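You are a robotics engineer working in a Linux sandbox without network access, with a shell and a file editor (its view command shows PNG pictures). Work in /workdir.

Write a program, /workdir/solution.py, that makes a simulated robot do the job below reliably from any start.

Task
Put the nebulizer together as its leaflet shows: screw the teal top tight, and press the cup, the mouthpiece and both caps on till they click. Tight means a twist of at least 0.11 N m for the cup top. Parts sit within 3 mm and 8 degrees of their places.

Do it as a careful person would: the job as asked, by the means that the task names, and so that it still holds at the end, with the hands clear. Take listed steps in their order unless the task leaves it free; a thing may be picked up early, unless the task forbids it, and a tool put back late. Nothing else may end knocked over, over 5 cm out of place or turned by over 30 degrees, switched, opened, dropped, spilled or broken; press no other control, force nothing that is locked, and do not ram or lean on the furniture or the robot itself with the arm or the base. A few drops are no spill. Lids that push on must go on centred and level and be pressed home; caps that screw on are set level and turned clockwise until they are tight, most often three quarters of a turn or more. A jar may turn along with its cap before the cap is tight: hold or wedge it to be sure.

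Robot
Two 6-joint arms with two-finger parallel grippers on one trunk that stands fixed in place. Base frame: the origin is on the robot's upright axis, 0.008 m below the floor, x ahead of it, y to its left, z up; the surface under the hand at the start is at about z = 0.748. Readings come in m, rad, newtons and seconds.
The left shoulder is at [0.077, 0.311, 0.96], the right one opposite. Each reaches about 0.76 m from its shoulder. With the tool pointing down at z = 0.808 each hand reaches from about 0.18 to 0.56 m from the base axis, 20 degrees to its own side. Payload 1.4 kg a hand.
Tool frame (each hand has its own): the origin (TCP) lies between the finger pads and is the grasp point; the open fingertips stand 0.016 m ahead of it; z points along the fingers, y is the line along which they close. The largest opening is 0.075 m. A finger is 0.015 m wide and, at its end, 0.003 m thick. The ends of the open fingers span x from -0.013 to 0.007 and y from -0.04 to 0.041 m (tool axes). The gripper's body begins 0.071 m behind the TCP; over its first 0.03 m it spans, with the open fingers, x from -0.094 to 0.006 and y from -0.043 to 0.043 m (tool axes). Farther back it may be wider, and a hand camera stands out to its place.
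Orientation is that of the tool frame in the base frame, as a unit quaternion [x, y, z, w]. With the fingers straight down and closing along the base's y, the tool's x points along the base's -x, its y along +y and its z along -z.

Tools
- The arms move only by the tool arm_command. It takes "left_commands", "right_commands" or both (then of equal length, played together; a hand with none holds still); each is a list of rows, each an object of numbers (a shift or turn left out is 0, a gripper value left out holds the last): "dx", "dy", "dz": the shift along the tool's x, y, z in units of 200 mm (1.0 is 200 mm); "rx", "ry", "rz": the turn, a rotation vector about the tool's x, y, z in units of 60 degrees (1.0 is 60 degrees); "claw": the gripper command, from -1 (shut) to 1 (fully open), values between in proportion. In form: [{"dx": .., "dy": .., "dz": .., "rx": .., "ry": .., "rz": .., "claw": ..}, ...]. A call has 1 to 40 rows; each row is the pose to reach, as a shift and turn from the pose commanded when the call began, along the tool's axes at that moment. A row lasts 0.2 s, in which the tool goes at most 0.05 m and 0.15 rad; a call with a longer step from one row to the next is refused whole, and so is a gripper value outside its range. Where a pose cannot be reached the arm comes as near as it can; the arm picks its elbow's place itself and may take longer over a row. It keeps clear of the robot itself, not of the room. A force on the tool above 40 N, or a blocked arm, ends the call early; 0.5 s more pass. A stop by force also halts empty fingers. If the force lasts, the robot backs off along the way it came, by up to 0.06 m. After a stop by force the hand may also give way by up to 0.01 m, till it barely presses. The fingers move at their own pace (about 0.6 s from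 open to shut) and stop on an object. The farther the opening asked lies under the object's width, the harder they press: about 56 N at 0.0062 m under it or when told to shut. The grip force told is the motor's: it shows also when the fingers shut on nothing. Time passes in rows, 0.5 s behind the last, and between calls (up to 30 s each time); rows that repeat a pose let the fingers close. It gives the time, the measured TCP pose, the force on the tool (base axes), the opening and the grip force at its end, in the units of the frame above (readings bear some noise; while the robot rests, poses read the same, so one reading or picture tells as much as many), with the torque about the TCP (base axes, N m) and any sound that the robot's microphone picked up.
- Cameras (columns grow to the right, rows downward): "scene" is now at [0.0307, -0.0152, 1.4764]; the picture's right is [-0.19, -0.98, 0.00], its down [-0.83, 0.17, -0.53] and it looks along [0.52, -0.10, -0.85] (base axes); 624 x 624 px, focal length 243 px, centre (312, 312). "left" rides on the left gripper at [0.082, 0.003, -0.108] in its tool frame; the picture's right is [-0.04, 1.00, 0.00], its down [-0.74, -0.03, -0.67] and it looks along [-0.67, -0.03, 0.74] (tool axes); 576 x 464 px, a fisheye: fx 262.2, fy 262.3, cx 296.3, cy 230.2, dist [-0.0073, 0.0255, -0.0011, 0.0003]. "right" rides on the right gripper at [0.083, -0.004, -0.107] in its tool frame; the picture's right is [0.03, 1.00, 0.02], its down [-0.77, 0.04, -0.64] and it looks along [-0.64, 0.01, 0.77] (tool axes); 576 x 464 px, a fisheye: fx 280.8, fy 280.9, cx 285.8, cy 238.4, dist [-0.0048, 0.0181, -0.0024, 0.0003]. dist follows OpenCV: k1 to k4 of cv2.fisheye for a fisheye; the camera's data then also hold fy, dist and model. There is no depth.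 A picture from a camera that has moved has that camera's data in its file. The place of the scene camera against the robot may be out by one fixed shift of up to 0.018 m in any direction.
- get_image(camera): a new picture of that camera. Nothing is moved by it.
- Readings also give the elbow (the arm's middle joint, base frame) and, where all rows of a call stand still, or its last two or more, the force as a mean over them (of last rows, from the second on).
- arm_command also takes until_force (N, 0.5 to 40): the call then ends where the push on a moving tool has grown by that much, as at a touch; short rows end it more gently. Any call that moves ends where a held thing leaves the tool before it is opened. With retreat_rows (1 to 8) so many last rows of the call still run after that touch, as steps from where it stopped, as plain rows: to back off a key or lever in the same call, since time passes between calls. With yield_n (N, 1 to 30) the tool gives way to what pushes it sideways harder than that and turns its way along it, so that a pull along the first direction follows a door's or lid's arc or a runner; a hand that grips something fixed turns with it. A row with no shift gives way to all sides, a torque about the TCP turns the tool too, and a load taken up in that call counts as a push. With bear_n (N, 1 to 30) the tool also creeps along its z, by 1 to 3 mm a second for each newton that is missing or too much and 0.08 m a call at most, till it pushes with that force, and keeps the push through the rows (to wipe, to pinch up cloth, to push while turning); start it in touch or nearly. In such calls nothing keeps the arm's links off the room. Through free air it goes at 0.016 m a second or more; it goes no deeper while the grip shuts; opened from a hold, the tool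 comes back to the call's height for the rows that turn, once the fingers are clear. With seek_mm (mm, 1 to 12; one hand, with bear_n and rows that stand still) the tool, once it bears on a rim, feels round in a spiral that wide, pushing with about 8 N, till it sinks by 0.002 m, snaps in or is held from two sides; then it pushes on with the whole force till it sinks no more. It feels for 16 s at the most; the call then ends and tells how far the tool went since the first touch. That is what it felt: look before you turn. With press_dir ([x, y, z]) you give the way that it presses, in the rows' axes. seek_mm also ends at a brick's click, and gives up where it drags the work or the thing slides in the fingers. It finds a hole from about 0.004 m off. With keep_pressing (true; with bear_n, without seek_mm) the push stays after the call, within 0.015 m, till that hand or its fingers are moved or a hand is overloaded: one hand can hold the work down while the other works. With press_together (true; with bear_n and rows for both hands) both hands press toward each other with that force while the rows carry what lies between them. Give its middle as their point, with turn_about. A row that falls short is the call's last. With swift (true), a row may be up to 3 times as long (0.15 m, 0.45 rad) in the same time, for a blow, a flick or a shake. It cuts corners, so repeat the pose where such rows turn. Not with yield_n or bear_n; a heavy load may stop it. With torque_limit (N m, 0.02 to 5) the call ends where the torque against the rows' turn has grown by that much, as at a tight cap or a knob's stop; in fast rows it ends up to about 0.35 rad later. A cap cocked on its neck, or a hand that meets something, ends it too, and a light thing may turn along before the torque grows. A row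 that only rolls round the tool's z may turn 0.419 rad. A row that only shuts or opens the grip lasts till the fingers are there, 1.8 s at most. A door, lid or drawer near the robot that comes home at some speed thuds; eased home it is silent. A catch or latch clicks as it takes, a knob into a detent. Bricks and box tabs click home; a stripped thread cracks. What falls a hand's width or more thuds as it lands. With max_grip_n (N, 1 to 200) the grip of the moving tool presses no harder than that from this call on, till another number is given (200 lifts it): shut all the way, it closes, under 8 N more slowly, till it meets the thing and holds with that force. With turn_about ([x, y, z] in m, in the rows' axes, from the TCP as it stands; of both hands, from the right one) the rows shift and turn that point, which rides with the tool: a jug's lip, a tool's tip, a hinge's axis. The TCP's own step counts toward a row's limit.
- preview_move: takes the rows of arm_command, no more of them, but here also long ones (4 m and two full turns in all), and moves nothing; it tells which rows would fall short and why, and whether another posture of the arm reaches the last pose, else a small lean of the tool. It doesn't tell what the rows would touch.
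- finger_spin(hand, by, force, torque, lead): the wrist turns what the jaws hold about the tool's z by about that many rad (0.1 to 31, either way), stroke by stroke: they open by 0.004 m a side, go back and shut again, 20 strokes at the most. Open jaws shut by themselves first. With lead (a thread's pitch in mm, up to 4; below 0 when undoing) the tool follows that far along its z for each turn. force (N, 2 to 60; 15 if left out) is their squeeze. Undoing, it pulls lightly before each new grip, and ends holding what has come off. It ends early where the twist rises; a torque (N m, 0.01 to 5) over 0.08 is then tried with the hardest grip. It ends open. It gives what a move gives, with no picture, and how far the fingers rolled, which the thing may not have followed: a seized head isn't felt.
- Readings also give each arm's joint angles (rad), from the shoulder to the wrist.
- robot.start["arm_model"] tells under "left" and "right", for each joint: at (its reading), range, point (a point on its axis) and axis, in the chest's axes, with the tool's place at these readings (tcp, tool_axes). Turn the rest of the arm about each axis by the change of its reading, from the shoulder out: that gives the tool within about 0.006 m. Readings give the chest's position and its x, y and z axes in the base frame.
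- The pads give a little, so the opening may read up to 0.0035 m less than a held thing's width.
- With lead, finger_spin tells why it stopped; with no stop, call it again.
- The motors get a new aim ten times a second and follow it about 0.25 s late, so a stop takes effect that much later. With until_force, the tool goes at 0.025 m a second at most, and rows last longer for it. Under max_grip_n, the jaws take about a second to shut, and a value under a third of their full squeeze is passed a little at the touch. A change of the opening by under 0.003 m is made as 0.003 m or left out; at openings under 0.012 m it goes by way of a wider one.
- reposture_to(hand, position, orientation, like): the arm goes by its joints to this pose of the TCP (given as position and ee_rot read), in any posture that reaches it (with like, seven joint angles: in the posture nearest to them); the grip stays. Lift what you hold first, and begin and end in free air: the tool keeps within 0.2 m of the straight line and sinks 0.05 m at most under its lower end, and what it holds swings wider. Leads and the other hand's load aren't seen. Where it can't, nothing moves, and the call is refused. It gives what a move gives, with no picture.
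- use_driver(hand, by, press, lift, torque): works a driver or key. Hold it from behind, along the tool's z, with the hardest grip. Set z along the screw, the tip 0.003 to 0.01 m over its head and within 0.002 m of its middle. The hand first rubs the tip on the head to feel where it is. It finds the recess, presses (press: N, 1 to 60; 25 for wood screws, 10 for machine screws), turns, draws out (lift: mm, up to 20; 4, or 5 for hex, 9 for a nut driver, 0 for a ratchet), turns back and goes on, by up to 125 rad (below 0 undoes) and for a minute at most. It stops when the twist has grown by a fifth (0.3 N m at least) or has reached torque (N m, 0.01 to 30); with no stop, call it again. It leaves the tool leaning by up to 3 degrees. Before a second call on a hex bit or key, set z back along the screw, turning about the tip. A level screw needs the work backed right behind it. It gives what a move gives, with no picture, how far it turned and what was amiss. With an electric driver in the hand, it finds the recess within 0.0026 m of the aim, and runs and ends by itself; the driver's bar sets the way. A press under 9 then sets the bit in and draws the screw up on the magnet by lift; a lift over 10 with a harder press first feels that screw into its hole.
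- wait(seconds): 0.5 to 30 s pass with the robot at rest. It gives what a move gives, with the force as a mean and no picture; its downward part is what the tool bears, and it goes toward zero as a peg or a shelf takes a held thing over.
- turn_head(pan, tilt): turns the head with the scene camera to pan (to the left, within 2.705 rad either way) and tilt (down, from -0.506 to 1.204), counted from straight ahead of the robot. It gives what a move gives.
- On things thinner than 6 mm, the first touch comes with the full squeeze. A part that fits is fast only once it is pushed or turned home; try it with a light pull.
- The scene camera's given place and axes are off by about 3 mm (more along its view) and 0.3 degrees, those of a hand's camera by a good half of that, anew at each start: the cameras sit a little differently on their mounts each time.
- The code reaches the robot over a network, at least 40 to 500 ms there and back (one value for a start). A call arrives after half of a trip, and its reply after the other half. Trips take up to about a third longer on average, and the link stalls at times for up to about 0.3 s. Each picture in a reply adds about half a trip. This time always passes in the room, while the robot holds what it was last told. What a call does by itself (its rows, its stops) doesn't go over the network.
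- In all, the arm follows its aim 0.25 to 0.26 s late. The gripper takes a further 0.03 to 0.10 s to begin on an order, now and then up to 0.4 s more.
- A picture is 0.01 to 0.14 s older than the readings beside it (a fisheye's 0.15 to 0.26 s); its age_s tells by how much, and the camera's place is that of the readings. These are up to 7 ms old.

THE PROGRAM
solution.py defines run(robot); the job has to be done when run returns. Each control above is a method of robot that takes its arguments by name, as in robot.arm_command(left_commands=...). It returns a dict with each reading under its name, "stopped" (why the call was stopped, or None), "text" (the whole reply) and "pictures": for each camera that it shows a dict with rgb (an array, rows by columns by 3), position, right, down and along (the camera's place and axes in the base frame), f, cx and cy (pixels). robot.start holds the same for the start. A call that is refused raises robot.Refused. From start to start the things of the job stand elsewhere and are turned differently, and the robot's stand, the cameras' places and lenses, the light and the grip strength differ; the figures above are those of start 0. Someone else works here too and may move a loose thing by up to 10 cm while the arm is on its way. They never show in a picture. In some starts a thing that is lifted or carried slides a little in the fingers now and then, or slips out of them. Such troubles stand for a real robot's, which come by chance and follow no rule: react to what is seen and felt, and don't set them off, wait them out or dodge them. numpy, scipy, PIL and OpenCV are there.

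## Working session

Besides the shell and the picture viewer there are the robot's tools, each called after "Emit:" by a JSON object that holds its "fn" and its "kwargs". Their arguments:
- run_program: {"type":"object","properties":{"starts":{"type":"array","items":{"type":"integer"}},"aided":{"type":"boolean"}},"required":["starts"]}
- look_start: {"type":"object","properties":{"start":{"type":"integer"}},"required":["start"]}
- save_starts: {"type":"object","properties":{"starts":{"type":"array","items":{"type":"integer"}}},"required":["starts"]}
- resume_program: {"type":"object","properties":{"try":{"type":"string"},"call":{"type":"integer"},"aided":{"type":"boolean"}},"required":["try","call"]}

Start 0 reads:
t: 0.0
left_position: [0.2634, 0.4648, 0.9881]
left_ee_rot: [-0.002, 1.0, 0.006, 0.001]
left_contact_force: [0.6, 0.2, 0.0]
left_torque: [0.05, 0.0, 0.02]
left_gripper_width: 0.0752
left_gripper_force: 0.1
left_joint angles: [-0.583, 0.087, 0.0, 1.702, 1.344, 1.58, -0.579]
left_elbow: [0.0961, 0.3239, 1.223]
right_position: [0.2646, -0.4645, 1.0153]
right_ee_rot: [0.002, 1.0, -0.006, 0.0]
right_contact_force: [-0.4, 0.1, -0.1]
right_torque: [0.02, 0.02, -0.03]
right_gripper_width: 0.0752
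right_gripper_force: 0.0
right_joint angles: [-0.579, 0.099, 0.0, 1.581, 1.454, 1.581, -0.576]
right_elbow: [0.0991, -0.3249, 1.223]
chest position: [0.0, 0.0, 0.9601]
chest axes: [[1.0, -0.0003, 0.0], [0.0003, 1.0, 0.0], [0.0, 0.0, 1.0]]
head pan, tilt: [-0.195, 1.016]
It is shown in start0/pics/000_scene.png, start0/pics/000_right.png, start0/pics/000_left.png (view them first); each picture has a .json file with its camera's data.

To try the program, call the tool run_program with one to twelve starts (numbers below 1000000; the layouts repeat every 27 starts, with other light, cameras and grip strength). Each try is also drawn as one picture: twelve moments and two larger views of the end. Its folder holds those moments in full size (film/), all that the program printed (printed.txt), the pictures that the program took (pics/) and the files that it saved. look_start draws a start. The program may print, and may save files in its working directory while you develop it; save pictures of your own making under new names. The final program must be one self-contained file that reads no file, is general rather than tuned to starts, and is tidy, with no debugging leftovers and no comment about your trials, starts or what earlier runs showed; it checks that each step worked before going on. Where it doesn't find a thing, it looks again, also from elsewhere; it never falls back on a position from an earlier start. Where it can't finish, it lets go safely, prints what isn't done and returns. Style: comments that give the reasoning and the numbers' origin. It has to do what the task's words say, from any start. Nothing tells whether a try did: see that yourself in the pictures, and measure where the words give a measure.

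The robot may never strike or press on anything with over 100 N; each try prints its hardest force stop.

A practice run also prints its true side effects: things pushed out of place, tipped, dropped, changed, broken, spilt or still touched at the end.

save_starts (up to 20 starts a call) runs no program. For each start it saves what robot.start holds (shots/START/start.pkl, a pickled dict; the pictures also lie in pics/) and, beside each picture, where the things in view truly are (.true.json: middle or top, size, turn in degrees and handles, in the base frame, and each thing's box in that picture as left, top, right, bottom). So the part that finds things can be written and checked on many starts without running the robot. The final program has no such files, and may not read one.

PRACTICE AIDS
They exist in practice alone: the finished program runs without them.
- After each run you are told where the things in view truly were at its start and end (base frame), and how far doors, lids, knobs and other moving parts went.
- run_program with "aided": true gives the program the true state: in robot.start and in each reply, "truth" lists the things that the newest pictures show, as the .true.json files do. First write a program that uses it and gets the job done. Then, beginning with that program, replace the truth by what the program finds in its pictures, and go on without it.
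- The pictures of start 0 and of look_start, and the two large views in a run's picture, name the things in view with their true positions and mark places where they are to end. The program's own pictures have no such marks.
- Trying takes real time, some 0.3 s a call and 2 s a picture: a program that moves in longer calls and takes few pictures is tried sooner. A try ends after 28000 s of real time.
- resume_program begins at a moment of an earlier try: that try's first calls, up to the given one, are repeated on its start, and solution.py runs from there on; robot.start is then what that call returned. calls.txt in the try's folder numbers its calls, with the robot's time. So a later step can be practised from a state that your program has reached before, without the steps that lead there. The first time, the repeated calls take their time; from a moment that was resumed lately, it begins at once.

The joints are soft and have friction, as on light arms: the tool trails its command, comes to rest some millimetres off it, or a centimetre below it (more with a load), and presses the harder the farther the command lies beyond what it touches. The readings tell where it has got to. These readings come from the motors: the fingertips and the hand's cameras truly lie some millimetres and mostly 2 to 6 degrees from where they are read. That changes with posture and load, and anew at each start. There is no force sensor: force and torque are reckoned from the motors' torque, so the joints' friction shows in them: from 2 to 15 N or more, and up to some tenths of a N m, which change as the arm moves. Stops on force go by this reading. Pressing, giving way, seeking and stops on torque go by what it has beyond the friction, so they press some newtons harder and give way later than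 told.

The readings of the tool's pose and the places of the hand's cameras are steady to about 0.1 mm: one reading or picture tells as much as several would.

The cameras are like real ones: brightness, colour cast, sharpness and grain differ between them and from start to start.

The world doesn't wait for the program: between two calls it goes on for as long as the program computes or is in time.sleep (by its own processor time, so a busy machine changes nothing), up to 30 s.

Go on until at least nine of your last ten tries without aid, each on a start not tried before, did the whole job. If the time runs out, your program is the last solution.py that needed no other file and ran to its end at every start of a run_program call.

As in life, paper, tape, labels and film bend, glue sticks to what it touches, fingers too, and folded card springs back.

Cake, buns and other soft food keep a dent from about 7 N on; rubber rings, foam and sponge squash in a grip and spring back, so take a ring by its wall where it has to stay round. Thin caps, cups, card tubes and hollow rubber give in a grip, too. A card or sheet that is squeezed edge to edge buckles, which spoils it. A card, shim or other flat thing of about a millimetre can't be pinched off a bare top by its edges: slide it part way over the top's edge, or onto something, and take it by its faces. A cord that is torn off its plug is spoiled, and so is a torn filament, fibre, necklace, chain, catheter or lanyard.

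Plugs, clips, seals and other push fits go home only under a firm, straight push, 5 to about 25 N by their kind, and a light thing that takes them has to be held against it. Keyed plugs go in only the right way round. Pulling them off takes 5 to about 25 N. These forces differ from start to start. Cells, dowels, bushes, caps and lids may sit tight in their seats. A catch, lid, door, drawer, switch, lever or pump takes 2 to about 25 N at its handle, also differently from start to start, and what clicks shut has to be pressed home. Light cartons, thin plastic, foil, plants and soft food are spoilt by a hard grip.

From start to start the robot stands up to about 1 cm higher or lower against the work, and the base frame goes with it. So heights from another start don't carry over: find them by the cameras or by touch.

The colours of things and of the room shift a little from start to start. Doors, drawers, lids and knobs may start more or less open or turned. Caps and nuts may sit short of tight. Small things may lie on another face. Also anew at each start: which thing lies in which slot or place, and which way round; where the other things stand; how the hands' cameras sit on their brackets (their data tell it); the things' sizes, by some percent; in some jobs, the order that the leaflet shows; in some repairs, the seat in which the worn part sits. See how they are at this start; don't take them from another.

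```bash
cd /workdir; ls -laR . | head -50; cat start0/pics/*.json; nproc; free -g; python3 -c "import cv2, numpy, scipy; print(cv2.__version__, numpy.__version__, scipy.__version__)"; pip list 2>/dev/null
```

```text
.:
total 16
drwxr-xr-x  4 agent agent 4096 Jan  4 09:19 .
drwxr-xr-x 22 root  root  4096 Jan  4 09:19 ..
drwxr-xr-x  2 agent agent 4096 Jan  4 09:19 pics
drwxr-xr-x  3 agent agent 4096 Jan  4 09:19 start0

./pics:
total 8
drwxr-xr-x 2 agent agent 4096 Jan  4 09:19 .
drwxr-xr-x 4 agent agent 4096 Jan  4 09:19 ..

./start0:
total 12
drwxr-xr-x 3 agent agent 4096 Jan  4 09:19 .
drwxr-xr-x 4 agent agent 4096 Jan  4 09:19 ..
drwxr-xr-x 2 agent agent 4096 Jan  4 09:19 pics

./start0/pics:
total 1268
drwxr-xr-x 2 agent agent   4096 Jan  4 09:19 .
drwxr-xr-x 3 agent agent   4096 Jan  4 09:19 ..
-rw-r--r-- 1 agent agent    274 Jan  1  1970 000_left.json
-rw-r--r-- 1 agent agent 299640 Jan  1  1970 000_left.png
-rw-r--r-- 1 agent agent    277 Jan  1  1970 000_right.json
-rw-r--r-- 1 agent agent 358803 Jan  1  1970 000_right.png
-rw-r--r-- 1 agent agent    197 Jan  1  1970 000_scene.json
-rw-r--r-- 1 agent agent 611078 Jan  1  1970 000_scene.png
{"position": [0.1805, 0.4659, 1.0961], "right": [0.0394, 0.9991, 0.014], "down": [0.7386, -0.0385, 0.673], "along": [0.6729, -0.0162, -0.7395], "f": 262.2, "cx": 296.3, "cy": 230.2, "fy": 262.3, "dist": [-0.0073, 0.0255, -0.0011, 0.0003], "model": "fisheye", "age_s": 0.199}{"position": [0.1805, -0.467, 1.1218], "right": [-0.0277, 0.9992, -0.0301], "down": [0.7658, 0.0406, 0.6418], "along": [0.6424, -0.0052, -0.7663], "f": 280.8, "cx": 285.8, "cy": 238.4, "fy": 280.9, "dist": [-0.0048, 0.0181, -0.0024, 0.0003], "model": "fisheye", "age_s": 0.204}{"position": [0.0307, -0.0152, 1.4764], "right": [-0.1944, -0.9809, 0.0], "down": [-0.8336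, 0.1652, -0.5271], "along": [0.517, -0.1025, -0.8498], "f": 243.1, "cx": 312.0, "cy": 312.0, "age_s": 0.1}2
               total        used        free      shared  buff/cache   available
Mem:               3           0           3           0           0           3
Swap:              0           0           0
4.12.0 2.3.5 1.16.1
```

View /workdir/start0/pics/000_scene.png

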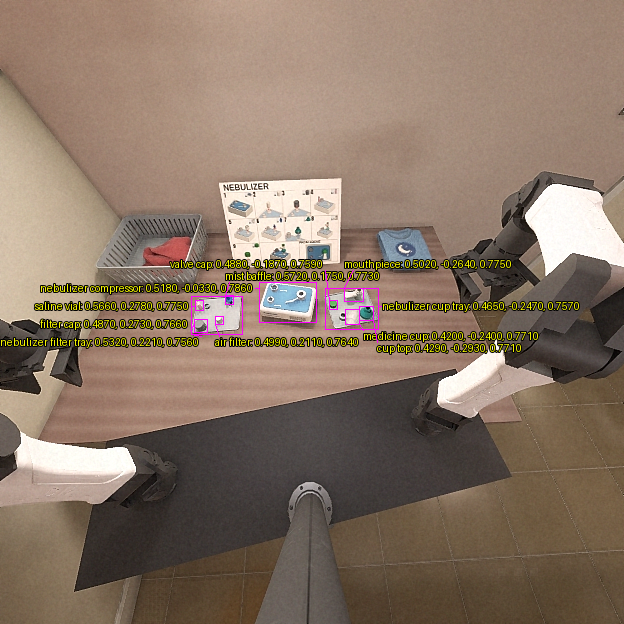

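View /workdir/start0/pics/000_right.png

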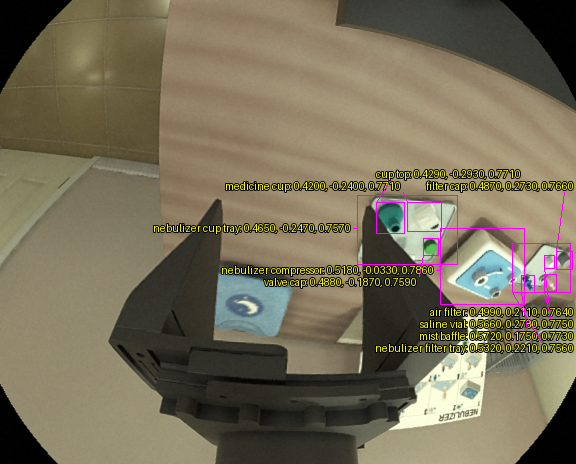

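View /workdir/start0/pics/000_left.png

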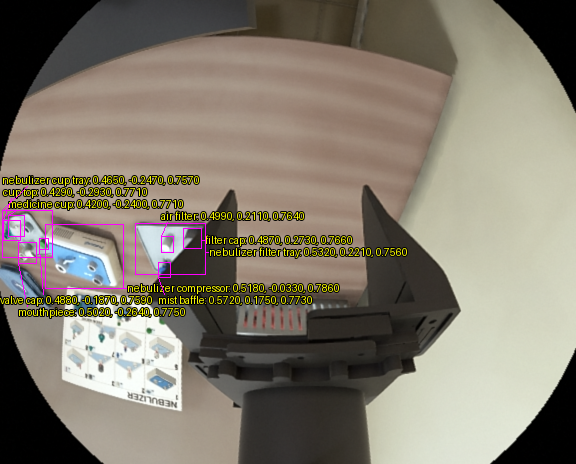

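Emit:
{"fn": "save_starts", "kwargs": {"starts": [0,1,2,3,4,5,6,7,8,9,10,11,12,13,14,15,16,17,18,19]}}

```text
shots/0: start.pkl, pics/000_scene.true.json, pics/000_right.true.json, pics/000_left.true.json
shots/1: start.pkl, pics/000_scene.true.json, pics/000_right.true.json, pics/000_left.true.json
shots/2: start.pkl, pics/000_scene.true.json, pics/000_right.true.json, pics/000_left.true.json
shots/3: start.pkl, pics/000_scene.true.json, pics/000_right.true.json, pics/000_left.true.json
shots/4: start.pkl, pics/000_scene.true.json, pics/000_right.true.json, pics/000_left.true.json
shots/5: start.pkl, pics/000_scene.true.json, pics/000_right.true.json, pics/000_left.true.json
shots/6: start.pkl, pics/000_scene.true.json, pics/000_right.true.json, pics/000_left.true.json
shots/7: start.pkl, pics/000_scene.true.json, pics/000_right.true.json, pics/000_left.true.json
shots/8: start.pkl, pics/000_scene.true.json, pics/000_right.true.json, pics/000_left.true.json
shots/9: start.pkl, pics/000_scene.true.json, pics/000_right.true.json, pics/000_left.true.json
shots/10: start.pkl, pics/000_scene.true.json, pics/000_right.true.json, pics/000_left.true.json
shots/11: start.pkl, pics/000_scene.true.json, pics/000_right.true.json, pics/000_left.true.json
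shots/12: start.pkl, pics/000_scene.true.json, pics/000_right.true.json, pics/000_left.true.json
shots/13: start.pkl, pics/000_scene.true.json, pics/000_right.true.json, pics/000_left.true.json
shots/14: start.pkl, pics/000_scene.true.json, pics/000_right.true.json, pics/000_left.true.json
shots/15: start.pkl, pics/000_scene.true.json, pics/000_right.true.json, pics/000_left.true.json
shots/16: start.pkl, pics/000_scene.true.json, pics/000_right.true.json, pics/000_left.true.json
shots/17: start.pkl, pics/000_scene.true.json, pics/000_right.true.json, pics/000_left.true.json
shots/18: start.pkl, pics/000_scene.true.json, pics/000_right.true.json, pics/000_left.true.json
shots/19: start.pkl, pics/000_scene.true.json, pics/000_right.true.json, pics/000_left.true.json
```

```bash
cd /workdir; ls shots/0 shots/0/pics; cat shots/0/pics/000_scene.true.json; python3 -c "
import pickle
s=pickle.load(open('shots/0/start.pkl','rb'))
for k,v in s.items():
    if k=='pictures':
        for c,p in v.items(): print(c,{a:(b if a!='rgb' else b.shape) for a,b in p.items()})
    else: print(k,repr(v))
"
```

```text
shots/0:
pics
start.pkl

shots/0/pics:
000_left.json
000_left.png
000_left.true.json
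000_right.json
000_right.png
000_right.true.json
000_scene.json
000_scene.png
000_scene.true.json
{"time_s": 0.0, "things": [{"name": "nebulizer compressor", "centre": [0.518, -0.033, 0.786], "size": [0.179, 0.122, 0.076], "yaw": -111.0, "tilt": 0, "foot_top_z": [0.748, 0.824], "box": [259, 282, 316, 322]}, {"name": "air filter", "centre": [0.499, 0.211, 0.764], "size": [0.018, 0.018, 0.024], "yaw": 72.0, "tilt": 0, "foot_top_z": [0.751, 0.776], "box": [215, 316, 223, 324]}, {"name": "saline vial", "centre": [0.566, 0.278, 0.775], "size": [0.013, 0.013, 0.047], "yaw": 14.0, "tilt": 0, "foot_top_z": [0.751, 0.798], "box": [195, 300, 203, 310]}, {"name": "mist baffle", "centre": [0.572, 0.175, 0.773], "size": [0.026, 0.026, 0.043], "yaw": 88.0, "tilt": 0, "foot_top_z": [0.751, 0.795], "box": [225, 295, 233, 304]}, {"name": "filter cap", "centre": [0.487, 0.273, 0.766], "size": [0.032, 0.032, 0.03], "yaw": 80.0, "tilt": 0, "foot_top_z": [0.751, 0.782], "box": [194, 319, 207, 332]}, {"name": "medicine cup", "centre": [0.42, -0.24, 0.771], "size": [0.038, 0.038, 0.053], "yaw": -27.0, "tilt": 83, "foot_top_z": [0.748, 0.793], "box": [345, 309, 359, 324]}, {"name": "cup top", "centre": [0.429, -0.293, 0.771], "size": [0.045, 0.045, 0.04], "yaw": -159.0, "tilt": 0, "foot_top_z": [0.751, 0.791], "box": [359, 306, 373, 320]}, {"name": "mouthpiece", "centre": [0.502, -0.264, 0.775], "size": [0.026, 0.066, 0.047], "yaw": -178.0, "tilt": 2, "foot_top_z": [0.75, 0.8], "box": [344, 288, 363, 301]}, {"name": "valve cap", "centre": [0.488, -0.187, 0.759], "size": [0.027, 0.027, 0.015], "yaw": 169.0, "tilt": 0, "foot_top_z": [0.751, 0.766], "box": [329, 300, 337, 309]}, {"name": "nebulizer cup tray", "centre": [0.465, -0.247, 0.757], "size": [0.16, 0.141, 0.02], "yaw": -88.0, "tilt": 0, "foot_top_z":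 [0.748, 0.767], "box": [325, 288, 378, 329]}, {"name": "nebulizer filter tray", "centre": [0.532, 0.221, 0.756], "size": [0.16, 0.141, 0.017], "yaw": -96.0, "tilt": 0, "foot_top_z": [0.748, 0.765], "box": [191, 296, 242, 334]}]}stopped None
text 't: 0.0\nleft_position: [0.2634, 0.4648, 0.9881]\nleft_ee_rot: [-0.002, 1.0, 0.006, 0.001]\nleft_contact_force: [0.6, 0.2, 0.0]\nleft_torque: [0.05, 0.0, 0.02]\nleft_gripper_width: 0.0752\nleft_gripper_force: 0.1\nleft_joint angles: [-0.583, 0.087, 0.0, 1.702, 1.344, 1.58, -0.579]\nleft_elbow: [0.0961, 0.3239, 1.223]\nright_position: [0.2646, -0.4645, 1.0153]\nright_ee_rot: [0.002, 1.0, -0.006, 0.0]\nright_contact_force: [-0.4, 0.1, -0.1]\nright_torque: [0.02, 0.02, -0.03]\nright_gripper_width: 0.0752\nright_gripper_force: 0.0\nright_joint angles: [-0.579, 0.099, 0.0, 1.581, 1.454, 1.581, -0.576]\nright_elbow: [0.0991, -0.3249, 1.223]\nchest position: [0.0, 0.0, 0.9601]\nchest axes: [[1.0, -0.0003, 0.0], [0.0003, 1.0, 0.0], [0.0, 0.0, 1.0]]\nhead pan, tilt: [-0.195, 1.016]'
t 0.0
left_position [0.2634, 0.4648, 0.9881]
left_ee_rot [-0.002, 1.0, 0.006, 0.001]
left_contact_force [0.6, 0.2, 0.0]
left_torque [0.05, 0.0, 0.02]
left_gripper_width 0.0752
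left_gripper_force 0.1
left_joint angles [-0.583, 0.087, 0.0, 1.702, 1.344, 1.58, -0.579]
left_elbow [0.0961, 0.3239, 1.223]
right_position [0.2646, -0.4645, 1.0153]
right_ee_rot [0.002, 1.0, -0.006, 0.0]
right_contact_force [-0.4, 0.1, -0.1]
right_torque [0.02, 0.02, -0.03]
right_gripper_width 0.0752
right_gripper_force 0.0
right_joint angles [-0.579, 0.099, 0.0, 1.581, 1.454, 1.581, -0.576]
right_elbow [0.0991, -0.3249, 1.223]
chest position [0.0, 0.0, 0.9601]
chest axes [[1.0, -0.0003, 0.0], [0.0003, 1.0, 0.0], [0.0, 0.0, 1.0]]
head pan, tilt [-0.195, 1.016]
scene {'position': array([ 0.0307, -0.0152,  1.4764]), 'right': array([-0.1944, -0.9809,  0.    ]), 'down': array([-0.8336,  0.1652, -0.5271]), 'along': array([ 0.517 , -0.1025, -0.8498]), 'f': 243.1, 'cx': 312.0, 'cy': 312.0, 'age_s': 0.1, 'rgb': (624, 624, 3)}
right {'position': array([ 0.1805, -0.467 ,  1.1218]), 'right': array([-0.0277,  0.9992, -0.0301]), 'down': array([0.7658, 0.0406, 0.6418]), 'along': array([ 0.6424, -0.0052, -0.7663]), 'f': 280.8, 'cx': 285.8, 'cy': 238.4, 'fy': 280.9, 'dist': array([-0.0048,  0.0181, -0.0024,  0.0003]), 'model': 'fisheye', 'age_s': 0.204, 'rgb': (464, 576, 3)}
left {'position': array([0.1805, 0.4659, 1.0961]), 'right': array([0.0394, 0.9991, 0.014 ]), 'down': array([ 0.7386, -0.0385,  0.673 ]), 'along': array([ 0.6729, -0.0162, -0.7395]), 'f': 262.2, 'cx': 296.3, 'cy': 230.2, 'fy': 262.3, 'dist': array([-0.0073,  0.0255, -0.0011,  0.0003]), 'model': 'fisheye', 'age_s': 0.199, 'rgb': (464, 576, 3)}
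arm_model {'left': {'at': [-0.58346, 0.08814, 0.0, 1.70135, 1.3446, 1.58022, -0.57893], 'range': [[-2.58309, 3.01942], [-1.53589, 2.05949], [0.0, 0.0], [0.03491, 3.05433], [-1.53589, 1.53589], [0.03491, 3.10669], [-2.05949, 2.05949]], 'point': [[0.06, 0.3, -0.0409], [0.0767, 0.311, 0.0], [0.0767, 0.311, 0.0], [0.0961, 0.3238, 0.263], [0.3065, 0.4627, 0.2684], [0.34, 0.4848, 0.1947], [0.3071, 0.4635, 0.1591]], 'axis': [[0.0, 0.0, -1.0], [-0.5509, 0.8346, 0.0], [0.0, 0.0, 0.0], [-0.5509, 0.8346, 0.0], [-0.5509, 0.8346, 0.0], [0.8346, 0.5509, 0.0077], [-0.0013, -0.0121, 0.9999]], 'slides': [False, False, False, False, False, False, False], 'tcp': [0.2632, 0.4649, 0.0281], 'tool_axes': [[-1.0, -0.0045, -0.0013], [-0.0045, 0.9999, 0.0121], [0.0013, 0.0121, -0.9999]]}, 'right': {'at': [-0.5791, 0.09948, 0.0, 1.58109, 1.45368, 1.58057, -0.57544], 'range': [[-2.58309, 3.01942], [-1.53589, 2.05949], [0.0, 0.0], [0.03491, 3.05433], [-1.53589, 1.53589], [0.03491, 3.10669], [-2.05949, 2.05949]], 'point': [[0.06, -0.3, -0.0409], [0.0768, -0.3109, 0.0], [0.0768, -0.3109, 0.0], [0.0987, -0.3253, 0.2627], [0.308, -0.4622, 0.2955], [0.3415, -0.4841, 0.2218], [0.3085, -0.4629, 0.1862]], 'axis': [[0.0, 0.0, 1.0], [0.5473, 0.8369, 0.0], [0.0, 0.0, 0.0], [0.5473, 0.8369, 0.0], [0.5473, 0.8369, 0.0], [-0.8369, 0.5473, -0.0073], [0.0008, -0.0121, -0.9999]], 'slides': [False, False, False, False, False, False, False], 'tcp': [0.2646, -0.4643, 0.0551], 'tool_axes': [[-1.0, 0.0038, -0.0008], [0.0038, 0.9999, -0.0121], [0.0008, -0.0121, -0.9999]]}}
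```

Emit:
{"fn": "save_starts", "kwargs": {"starts": [20,21,22,23,24,25,26]}}

```text
shots/20: start.pkl, pics/000_scene.true.json, pics/000_right.true.json, pics/000_left.true.json
shots/21: start.pkl, pics/000_scene.true.json, pics/000_right.true.json, pics/000_left.true.json
shots/22: start.pkl, pics/000_scene.true.json, pics/000_right.true.json, pics/000_left.true.json
shots/23: start.pkl, pics/000_scene.true.json, pics/000_right.true.json, pics/000_left.true.json
shots/24: start.pkl, pics/000_scene.true.json, pics/000_right.true.json, pics/000_left.true.json
shots/25: start.pkl, pics/000_scene.true.json, pics/000_right.true.json, pics/000_left.true.json
shots/26: start.pkl, pics/000_scene.true.json, pics/000_right.true.json, pics/000_left.true.json
```

```bash
cd /workdir; python3 -c "
import json,pickle
import numpy as np
D={}
for s in range(27):
    for t in json.load(open(f'shots/{s}/pics/000_scene.true.json'))['things']:
        D.setdefault(t['name'],[]).append((s,t))
for n,L in D.items():
    print(n,len(L))
    c=np.array([t['centre'] for s,t in L]); z=np.array([t['size'] for s,t in L])
    print('  c',c.min(0),c.max(0),' absy',abs(c[:,1]).min(), 'size',z.min(0),z.max(0))
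    print('  tilt',[t['tilt'] for s,t in L])
    if 'nebul' in n or 'mouth' in n: print('  yaw',[int(t['yaw']) for s,t in L])
    print('  y',[round(t['centre'][1],2) for s,t in L])
"
python3 -c "
from PIL import Image
im=Image.new('RGB',(1600,1500))
for s in range(12):
    a=Image.open(f'/workdir/shots/{s}/pics/000_scene.png').crop((170,160,450,360)).resize((533,375),Image.LANCZOS)
    im.paste(a,(s%3*533,s//3*375))
im.save('/tmp/a.png')
"
```

```text
nebulizer compressor 27
  c [ 0.503 -0.17   0.769] [0.596 0.075 0.79 ]  absy 0.001 size [0.176 0.12  0.075] [0.206 0.141 0.088]
  tilt [0, 0, 0, 0, 0, 0, 0, 0, 0, 0, 0, 0, 0, 0, 0, 0, 0, 0, 0, 0, 0, 0, 0, 0, 0, 0, 0]
  yaw [-111, -112, -86, -113, -88, -89, -87, -82, -94, -76, -97, -84, -99, -91, -87, -68, -85, -99, -81, -110, -107, -107, -74, -75, -91, -93, -96]
  y [-0.03, -0.08, 0.07, -0.12, 0.04, -0.01, 0.07, -0.0, -0.17, 0.06, -0.04, -0.03, -0.08, 0.04, -0.0, 0.05, 0.07, -0.01, -0.05, 0.0, 0.02, -0.03, -0.04, -0.08, 0.0, -0.09, -0.14]
air filter 27
  c [0.388 0.022 0.747] [0.551 0.266 0.766]  absy 0.022 size [0.018 0.018 0.024] [0.021 0.021 0.028]
  tilt [0, 0, 0, 0, 0, 0, 0, 0, 0, 0, 0, 0, 0, 0, 0, 0, 0, 0, 0, 0, 0, 0, 0, 0, 0, 0, 0]
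  y [0.21, 0.14, 0.27, 0.09, 0.2, 0.18, 0.26, 0.24, 0.02, 0.24, 0.19, 0.15, 0.1, 0.26, 0.18, 0.23, 0.26, 0.18, 0.19, 0.21, 0.24, 0.18, 0.19, 0.11, 0.19, 0.14, 0.06]
saline vial 27
  c [0.445 0.083 0.758] [0.625 0.388 0.778]  absy 0.083 size [0.013 0.013 0.046] [0.015 0.015 0.054]
  tilt [0, 0, 0, 0, 0, 0, 0, 0, 0, 0, 0, 0, 0, 0, 0, 0, 0, 0, 0, 0, 0, 0, 0, 0, 0, 0, 0]
  y [0.28, 0.16, 0.36, 0.17, 0.24, 0.25, 0.39, 0.27, 0.1, 0.25, 0.28, 0.22, 0.16, 0.3, 0.29, 0.35, 0.35, 0.33, 0.31, 0.23, 0.34, 0.27, 0.23, 0.22, 0.24, 0.17, 0.08]
mist baffle 27
  c [0.473 0.031 0.756] [0.637 0.291 0.776]  absy 0.031 size [0.026 0.026 0.042] [0.03 0.03 0.05]
  tilt [0, 0, 0, 0, 0, 0, 0, 0, 0, 0, 0, 0, 0, 0, 0, 0, 0, 0, 0, 0, 0, 0, 0, 0, 0, 0, 0]
  y [0.17, 0.09, 0.29, 0.13, 0.18, 0.19, 0.27, 0.2, 0.05, 0.2, 0.15, 0.13, 0.12, 0.27, 0.18, 0.25, 0.28, 0.23, 0.16, 0.2, 0.26, 0.22, 0.2, 0.14, 0.17, 0.1, 0.03]
filter cap 27
  c [0.386 0.107 0.75 ] [0.561 0.367 0.769]  absy 0.107 size [0.031 0.031 0.03 ] [0.037 0.037 0.035]
  tilt [0, 0, 0, 0, 0, 0, 0, 0, 0, 0, 0, 0, 0, 0, 0, 0, 0, 0, 0, 0, 0, 0, 0, 0, 0, 0, 0]
  y [0.27, 0.21, 0.34, 0.16, 0.28, 0.28, 0.37, 0.28, 0.11, 0.29, 0.23, 0.22, 0.18, 0.32, 0.28, 0.29, 0.37, 0.29, 0.26, 0.31, 0.3, 0.21, 0.27, 0.19, 0.27, 0.25, 0.16]
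medicine cup 27
  c [ 0.42  -0.342  0.758] [ 0.542 -0.089  0.782]  absy 0.089 size [0.037 0.037 0.052] [0.043 0.043 0.061]
  tilt [83, 90, 0, 0, 90, 0, 0, 4, 0, 90, 0, 0, 91, 0, 0, 0, 0, 4, 0, 0, 0, 90, 0, 0, 90, 0, 90]
  y [-0.24, -0.25, -0.09, -0.29, -0.24, -0.18, -0.09, -0.2, -0.33, -0.21, -0.23, -0.22, -0.32, -0.16, -0.22, -0.14, -0.1, -0.15, -0.22, -0.19, -0.12, -0.21, -0.21, -0.27, -0.2, -0.24, -0.34]
cup top 27
  c [ 0.39  -0.48   0.751] [ 0.584 -0.158  0.774]  absy 0.158 size [0.044 0.044 0.039] [0.052 0.052 0.045]
  tilt [0, 0, 0, 0, 0, 0, 0, 0, 0, 0, 0, 0, 0, 0, 0, 0, 0, 0, 0, 0, 0, 0, 0, 0, 0, 0, 0]
  y [-0.29, -0.41, -0.16, -0.38, -0.34, -0.33, -0.27, -0.26, -0.4, -0.33, -0.32, -0.39, -0.34, -0.32, -0.39, -0.33, -0.17, -0.34, -0.37, -0.26, -0.29, -0.36, -0.28, -0.42, -0.29, -0.33, -0.48]
mouthpiece 27
  c [ 0.472 -0.414  0.749] [ 0.611 -0.152  0.777]  absy 0.152 size [0.026 0.065 0.046] [0.03  0.076 0.054]
  tilt [2, 2, 2, 2, 2, 90, 2, 90, 2, 2, 2, 2, 90, 2, 2, 2, 2, 2, 2, 2, 2, 2, 2, 2, 2, 3, 2]
  yaw [-178, 152, 179, 178, -158, -177, 175, -92, 164, -174, 169, -177, -78, 171, -160, -176, 180, 169, -176, 163, 166, 161, 177, -172, -176, 156, 178]
  y [-0.26, -0.29, -0.15, -0.36, -0.2, -0.21, -0.16, -0.24, -0.41, -0.2, -0.3, -0.28, -0.36, -0.21, -0.26, -0.2, -0.17, -0.25, -0.27, -0.27, -0.2, -0.25, -0.28, -0.32, -0.27, -0.33, -0.37]
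valve cap 27
  c [ 0.474 -0.325  0.742] [ 0.623 -0.083  0.761]  absy 0.083 size [0.027 0.027 0.015] [0.031 0.031 0.017]
  tilt [0, 0, 0, 0, 0, 0, 0, 0, 0, 0, 0, 0, 0, 0, 0, 0, 0, 0, 0, 0, 0, 0, 0, 0, 0, 0, 0]
  y [-0.19, -0.21, -0.09, -0.27, -0.14, -0.14, -0.09, -0.16, -0.33, -0.13, -0.23, -0.21, -0.28, -0.12, -0.19, -0.14, -0.08, -0.18, -0.2, -0.21, -0.12, -0.17, -0.21, -0.26, -0.19, -0.25, -0.29]
nebulizer cup tray 25
  c [ 0.445 -0.385  0.741] [ 0.574 -0.135  0.76 ]  absy 0.135 size [0.157 0.139 0.019] [0.184 0.162 0.023]
  tilt [0, 0, 0, 0, 0, 0, 0, 0, 0, 0, 0, 0, 0, 0, 0, 0, 0, 0, 0, 0, 0, 0, 0, 0, 0]
  yaw [-88, -118, -92, -68, -78, -95, -84, -106, -101, -87, -116, -99, -70, -86, -90, -101, -86, -107, -104, -109, -93, -82, -84, -114, -92]
  y [-0.25, -0.26, -0.34, -0.19, -0.21, -0.14, -0.23, -0.39, -0.28, -0.26, -0.31, -0.18, -0.25, -0.18, -0.15, -0.22, -0.25, -0.24, -0.17, -0.22, -0.26, -0.31, -0.25, -0.29, -0.35]
nebulizer filter tray 20
  c [0.431 0.16  0.74 ] [0.545 0.316 0.759]  absy 0.16 size [0.157 0.139 0.017] [0.184 0.162 0.019]
  tilt [0, 0, 0, 0, 0, 0, 0, 0, 0, 0, 0, 0, 0, 0, 0, 0, 0, 0, 0, 0]
  yaw [-96, -81, -85, -72, -80, -97, -83, -91, -89, -79, -89, -100, -87, -88, -88, -86, -81, -79, -86, -107]
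  y [0.22, 0.31, 0.24, 0.23, 0.32, 0.23, 0.25, 0.18, 0.2, 0.28, 0.22, 0.29, 0.3, 0.23, 0.21, 0.24, 0.22, 0.16, 0.21, 0.17]
```

View /tmp/a.png

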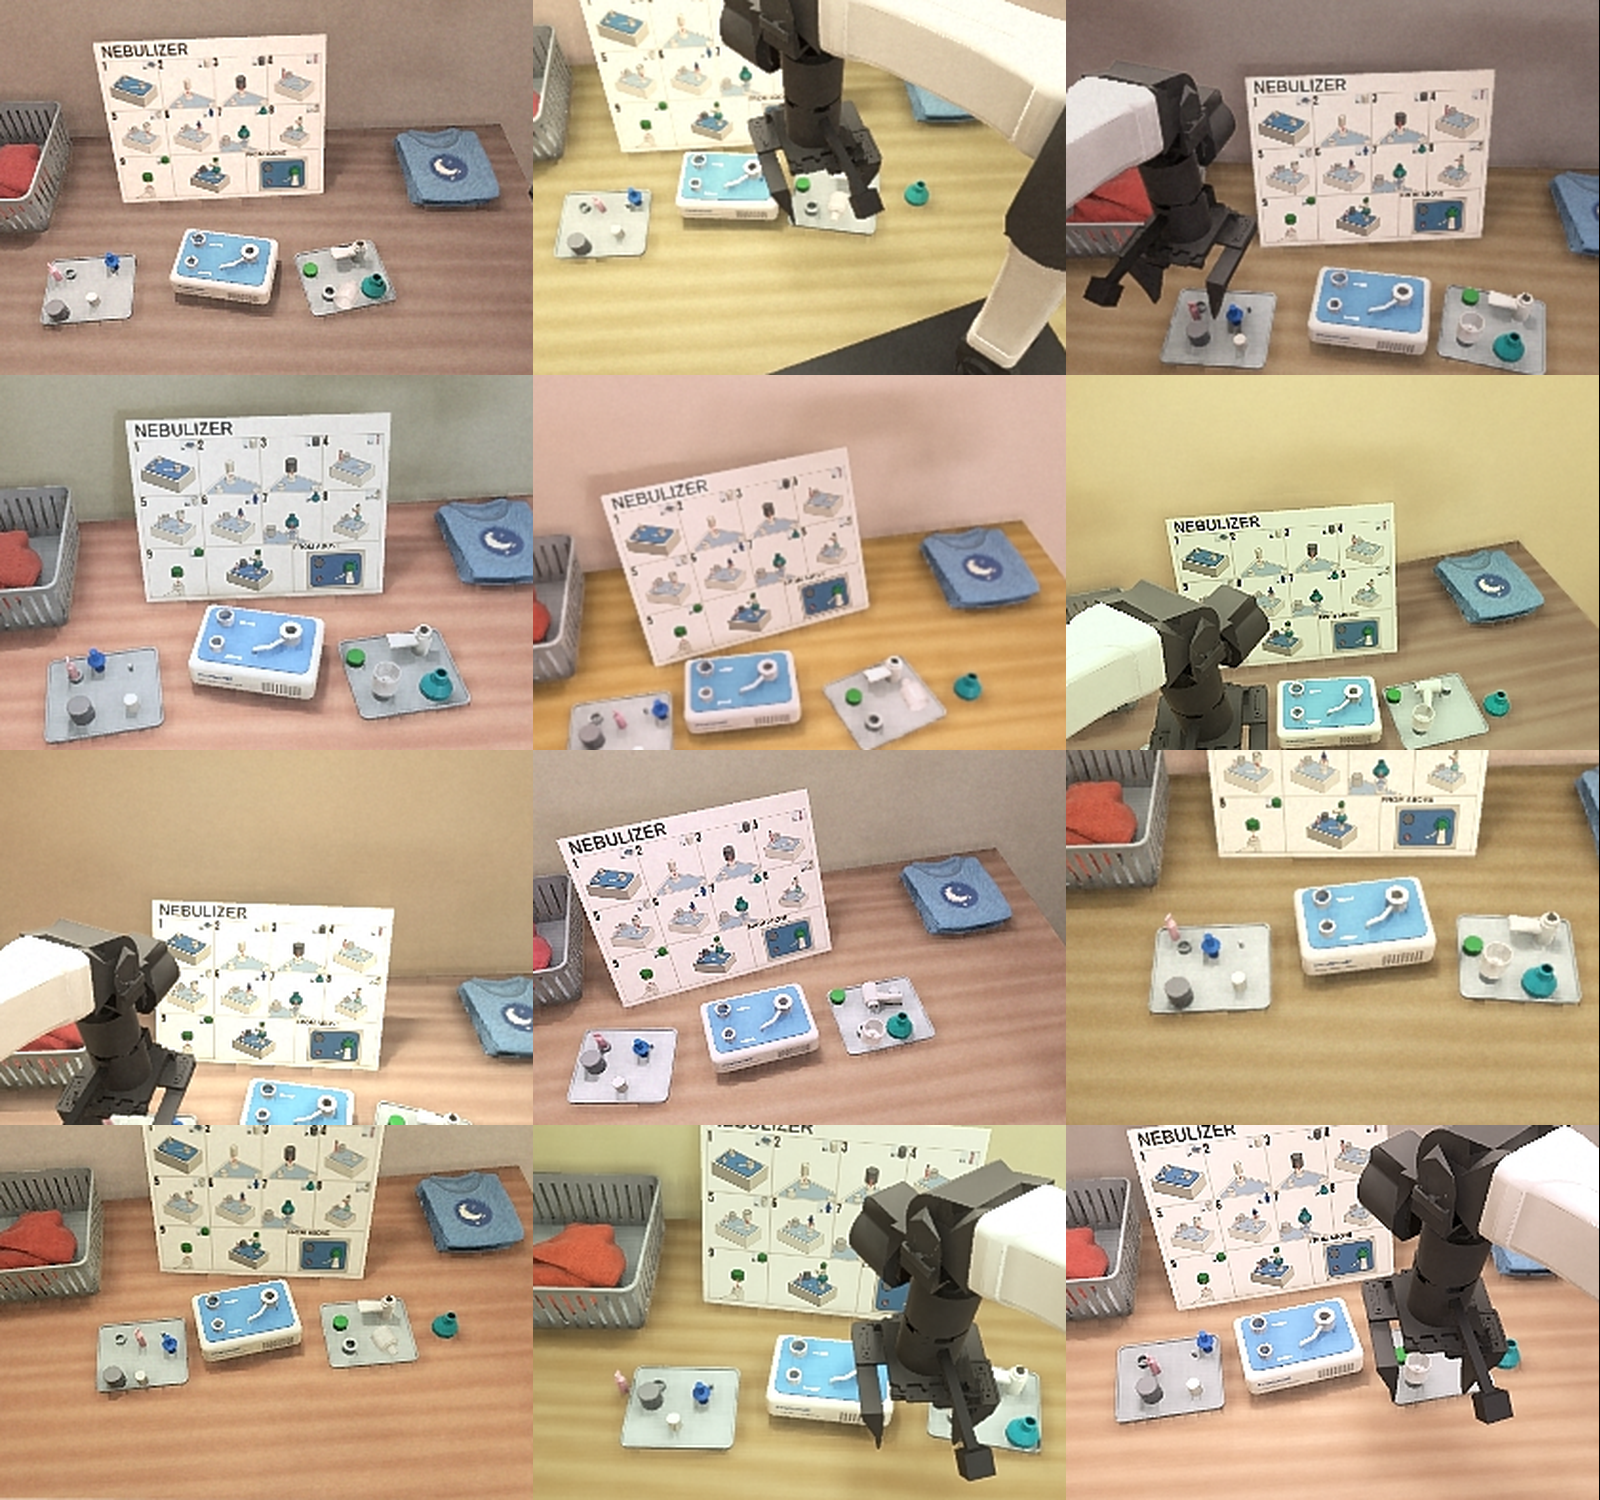

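```bash
cd /workdir; python3 -c "
import pickle,numpy as np,json
np.set_printoptions(precision=3,suppress=True,linewidth=200)
for s in range(27):
    d=pickle.load(open(f'shots/{s}/start.pkl','rb'))
    p=d['pictures']
    print(s,d['left_position'],d['left_ee_rot'],d['right_position'],d['right_ee_rot'],d['head pan, tilt'],p['scene']['position'],p['scene']['f'],p['scene']['rgb'].shape,p['left']['f'],p['right']['f'],p['left']['rgb'].shape,d['chest position'])
"
cat > solution.py <<'EOF'
import numpy as np
from scipy.spatial.transform import Rotation as Rot
DOWN=np.diag([-1.,1,-1])
def run(robot):
    st=robot.start
    cmd={h:(np.array(st[h+'_position']),Rot.from_quat(st[h+'_ee_rot']).as_matrix()) for h in('left','right')}
    def go(h,p,R,claw=None):
        p0,R0=cmd[h]; d=R0.T@(np.array(p)-p0); rv=Rot.from_matrix(R0.T@R).as_rotvec()
        n=int(max(np.linalg.norm(d)/0.03,np.linalg.norm(rv)/0.12))+1
        rows=[]
        for i in list(range(1,n+1))+[n]:
            a=d*i/n/0.2; b=rv*i/n/(np.pi/3)
            r=dict(dx=a[0],dy=a[1],dz=a[2],rx=b[0],ry=b[1],rz=b[2])
            if claw is not None: r['claw']=claw
            rows.append({k:float(v) for k,v in r.items()})
        r=robot.arm_command(**{h+'_commands':rows}); cmd[h]=(np.array(p),R)
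        print('GO',h,p,list(r.keys()),list(r['pictures'].keys()));print(r['text'])
        return r
    def ori(yaw,pitch):
        return Rot.from_euler('z',yaw,degrees=True).as_matrix()@Rot.from_euler('y',-pitch,degrees=True).as_matrix()@DOWN
    T={t['name']:t for t in st['truth']}
    print(T)
    c=np.array(T['nebulizer compressor']['centre'])
    go('right',[0.45,-0.3,1.0],ori(0,20))
    for dy,x,z in((0,0.52,0.95),(0.06,0.60,0.97),(-0.06,0.60,0.97),(-0.06,0.60,0.89),(0.06,0.60,0.89)):
        go('right',[x,c[1]+dy,z],ori(0,25)); robot.get_image(camera='right')
    go('right',[c[0],c[1],0.88],ori(0,0)); robot.get_image(camera='right')
    go('right',[c[0]+0.04,c[1]-0.04,0.86],ori(0,0)); robot.get_image(camera='right'); robot.get_image(camera='scene')
    for n in('mouthpiece','valve cap','medicine cup','cup top'):
        p=np.array(T[n]['centre'])
        go('right',[p[0]+0.0,p[1],0.83],ori(0,0)); robot.get_image(camera='right')
    go('left',[0.45,0.3,0.95],ori(0,0))
    for n in('air filter','filter cap','saline vial','mist baffle'):
        p=np.array(T[n]['centre'])
        go('left',[p[0]+0.0,p[1],0.83],ori(0,0)); robot.get_image(camera='left')
    go('left',[0.4,0.1,0.95],ori(-90,30))
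    go('right',[0.4,-0.1,0.95],ori(0,0)); robot.get_image(camera='left')
    go('right',[0.4,-0.1,0.95],ori(0,0),claw=-1); robot.get_image(camera='left'); robot.get_image(camera='right')
EOF
```

```text
0 [0.2634, 0.4648, 0.9881] [-0.002, 1.0, 0.006, 0.001] [0.2646, -0.4645, 1.0153] [0.002, 1.0, -0.006, 0.0] [-0.195, 1.016] [ 0.031 -0.015  1.476] 243.1 (624, 624, 3) 262.2 280.8 (464, 576, 3) [0.0, 0.0, 0.9601]
1 [0.2829, 0.4351, 0.9852] [-0.002, 1.0, 0.006, 0.001] [0.294, -0.1558, 1.0182] [-0.002, 1.0, 0.004, -0.001] [-0.346, 1.145] [ 0.017 -0.023  1.467] 241.6 (624, 624, 3) 275.6 288.7 (464, 576, 3) [0.0002, 0.0001, 0.96]
2 [0.3517, 0.272, 0.9816] [0.0, 1.0, 0.004, 0.003] [0.2886, -0.4212, 0.9792] [0.001, 1.0, -0.005, -0.002] [0.225, 0.922] [0.037 0.019 1.484] 275.5 (624, 624, 3) 253.8 259.0 (464, 576, 3) [0.0, 0.0002, 0.96]
3 [0.2865, 0.4286, 0.9769] [-0.003, 1.0, 0.006, 0.0] [0.2362, -0.4967, 0.9779] [0.001, 1.0, -0.003, 0.002] [-0.223, 0.922] [ 0.037 -0.019  1.484] 305.9 (624, 624, 3) 246.9 262.7 (464, 576, 3) [0.0002, 0.0002, 0.9601]
4 [0.2574, 0.4708, 1.0104] [-0.002, 1.0, 0.005, 0.001] [0.2677, -0.4542, 0.9865] [0.0, 1.0, -0.007, -0.001] [-0.094, 0.899] [ 0.04  -0.008  1.486] 276.8 (624, 624, 3) 261.2 275.7 (464, 576, 3) [0.0001, 0.0, 0.9597]
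5 [0.307, 0.1276, 0.9749] [0.003, 1.0, -0.002, -0.002] [0.2646, -0.462, 0.9731] [0.001, 1.0, -0.004, -0.002] [-0.047, 0.874] [ 0.042 -0.004  1.488] 255.3 (624, 624, 3) 279.8 279.8 (464, 576, 3) [0.0001, -0.0, 0.96]
6 [0.3103, 0.2423, 0.9798] [-0.001, 1.0, -0.003, -0.002] [0.2884, -0.4254, 0.9758] [0.001, 1.0, -0.006, -0.001] [0.211, 0.819] [0.044 0.019 1.493] 269.8 (624, 624, 3) 282.2 264.0 (464, 576, 3) [-0.0001, -0.0001, 0.96]
7 [0.2568, 0.473, 1.0295] [0.0, 1.0, 0.005, 0.0] [0.2705, -0.4552, 0.9908] [0.002, 1.0, -0.005, 0.0] [-0.152, 1.009] [ 0.032 -0.012  1.477] 251.2 (624, 624, 3) 269.3 277.2 (464, 576, 3) [-0.0002, 0.0001, 0.9601]
8 [0.2947, 0.404, 0.9878] [0.002, 1.0, 0.004, -0.008] [0.2106, -0.5084, 0.9877] [0.003, 1.0, -0.004, 0.0] [-0.215, 1.089] [ 0.025 -0.015  1.471] 312.0 (624, 624, 3) 290.5 259.3 (464, 576, 3) [0.0001, 0.0, 0.9602]
9 [0.2525, 0.4767, 0.977] [-0.001, 1.0, 0.006, -0.001] [0.2726, -0.4488, 1.0021] [0.001, 1.0, -0.006, 0.001] [0.007, 1.145] [0.021 0.001 1.467] 236.9 (624, 624, 3) 268.7 283.2 (464, 576, 3) [0.0001, -0.0, 0.9599]
10 [0.2682, 0.4526, 0.9788] [-0.002, 1.0, 0.005, 0.0] [0.3136, -0.115, 0.9801] [-0.001, 1.0, -0.002, 0.003] [-0.005, 1.021] [ 0.032 -0.     1.476] 302.4 (624, 624, 3) 252.2 270.4 (464, 576, 3) [-0.0001, 0.0001, 0.9599]
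11 [0.2742, 0.4504, 0.9875] [-0.002, 1.0, 0.007, -0.002] [0.2926, -0.1594, 1.031] [0.0, 1.0, 0.004, 0.0] [-0.166, 1.059] [ 0.028 -0.012  1.473] 265.4 (624, 624, 3) 258.6 276.3 (464, 576, 3) [-0.0001, 0.0, 0.9601]
12 [0.2831, 0.4344, 0.9772] [-0.002, 1.0, 0.005, -0.005] [0.2377, -0.4898, 0.9775] [0.0, 1.0, -0.006, -0.001] [-0.012, 1.124] [ 0.023 -0.001  1.468] 236.7 (624, 624, 3) 264.7 276.4 (464, 576, 3) [0.0002, -0.0001, 0.9599]
13 [0.2491, 0.4794, 1.0231] [-0.002, 1.0, 0.006, -0.001] [0.2748, -0.4477, 0.9885] [0.001, 1.0, -0.005, -0.003] [-0.063, 0.99] [ 0.034 -0.005  1.478] 292.4 (624, 624, 3) 272.5 252.5 (464, 576, 3) [0.0001, 0.0001, 0.96]
14 [0.2634, 0.4637, 0.9906] [-0.001, 1.0, 0.006, 0.0] [0.2622, -0.4635, 0.9905] [0.0, 1.0, -0.003, -0.002] [-0.073, 1.147] [ 0.021 -0.005  1.467] 272.4 (624, 624, 3) 286.4 253.1 (464, 576, 3) [0.0001, 0.0001, 0.9601]
15 [0.2466, 0.4768, 1.0297] [-0.003, 1.0, 0.006, 0.0] [0.2757, -0.4463, 0.9854] [0.002, 1.0, -0.004, -0.003] [-0.049, 1.011] [ 0.032 -0.004  1.477] 260.7 (624, 624, 3) 277.9 248.0 (464, 576, 3) [-0.0, 0.0001, 0.9601]
16 [0.2279, 0.5024, 0.9911] [-0.002, 1.0, 0.005, -0.001] [0.2891, -0.4184, 0.9916] [0.001, 1.0, -0.003, -0.003] [0.281, 1.154] [0.018 0.018 1.466] 268.2 (624, 624, 3) 266.8 253.6 (464, 576, 3) [-0.0001, 0.0001, 0.9597]
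17 [0.2602, 0.4692, 0.9882] [-0.003, 1.0, 0.006, 0.001] [0.3096, -0.1271, 0.9892] [-0.003, 1.0, -0.002, 0.004] [0.012, 1.025] [0.031 0.001 1.476] 261.8 (624, 624, 3) 283.5 281.8 (464, 576, 3) [-0.0, 0.0, 0.96]
18 [0.2694, 0.4575, 0.9842] [0.0, 1.0, 0.004, -0.001] [0.2579, -0.471, 0.9842] [0.003, 1.0, -0.006, -0.001] [-0.003, 1.037] [ 0.03  -0.     1.475] 290.2 (624, 624, 3) 272.1 285.9 (464, 576, 3) [0.0001, 0.0001, 0.96]
19 [0.2578, 0.4668, 1.0216] [-0.001, 1.0, 0.008, -0.001] [0.2658, -0.4565, 1.0021] [0.002, 1.0, -0.006, -0.001] [0.073, 1.107] [0.025 0.005 1.47 ] 298.5 (624, 624, 3) 258.3 264.8 (464, 576, 3) [0.0, 0.0001, 0.96]
20 [0.248, 0.4807, 1.0311] [-0.001, 1.0, 0.007, 0.002] [0.2777, -0.4473, 0.9742] [0.002, 1.0, -0.006, -0.001] [-0.087, 1.045] [ 0.03  -0.007  1.474] 244.4 (624, 624, 3) 273.4 252.8 (464, 576, 3) [-0.0001, -0.0001, 0.96]
21 [0.2673, 0.4548, 0.9868] [-0.001, 1.0, 0.007, 0.0] [0.2563, -0.4695, 0.9879] [-0.001, 1.0, -0.004, -0.003] [0.023, 1.143] [0.022 0.002 1.467] 247.9 (624, 624, 3) 255.8 278.7 (464, 576, 3) [-0.0001, -0.0001, 0.96]
22 [0.2669, 0.4608, 0.9807] [-0.001, 1.0, 0.005, -0.001] [0.2609, -0.4689, 0.9803] [0.002, 1.0, -0.006, 0.0] [0.138, 1.045] [0.029 0.011 1.474] 267.8 (624, 624, 3) 281.7 267.4 (464, 576, 3) [0.0001, 0.0, 0.96]
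23 [0.2805, 0.4335, 0.9883] [0.001, 1.0, 0.004, -0.003] [0.2393, -0.4885, 1.0121] [0.002, 1.0, -0.006, -0.002] [-0.044, 0.876] [ 0.042 -0.004  1.488] 241.4 (624, 624, 3) 267.2 272.0 (464, 576, 3) [0.0002, -0.0, 0.9599]
24 [0.262, 0.4657, 0.9811] [-0.002, 1.0, 0.005, 0.0] [0.2651, -0.4635, 0.9811] [0.001, 1.0, -0.007, -0.002] [0.061, 0.759] [0.049 0.006 1.499] 292.9 (624, 624, 3) 263.0 268.0 (464, 576, 3) [0.0002, -0.0001, 0.9602]
25 [0.2802, 0.442, 0.9901] [-0.001, 1.0, 0.004, -0.002] [0.2444, -0.4836, 0.991] [0.003, 1.0, -0.004, 0.002] [0.03, 1.079] [0.027 0.002 1.472] 238.4 (624, 624, 3) 257.7 254.3 (464, 576, 3) [-0.0, -0.0001, 0.9598]
26 [0.2989, 0.4028, 0.9861] [-0.002, 1.0, 0.005, -0.003] [0.209, -0.5124, 0.9876] [0.001, 1.0, -0.005, -0.001] [-0.258, 1.098] [ 0.023 -0.018  1.47 ] 267.6 (624, 624, 3) 258.1 259.1 (464, 576, 3) [0.0001, -0.0002, 0.9599]
```

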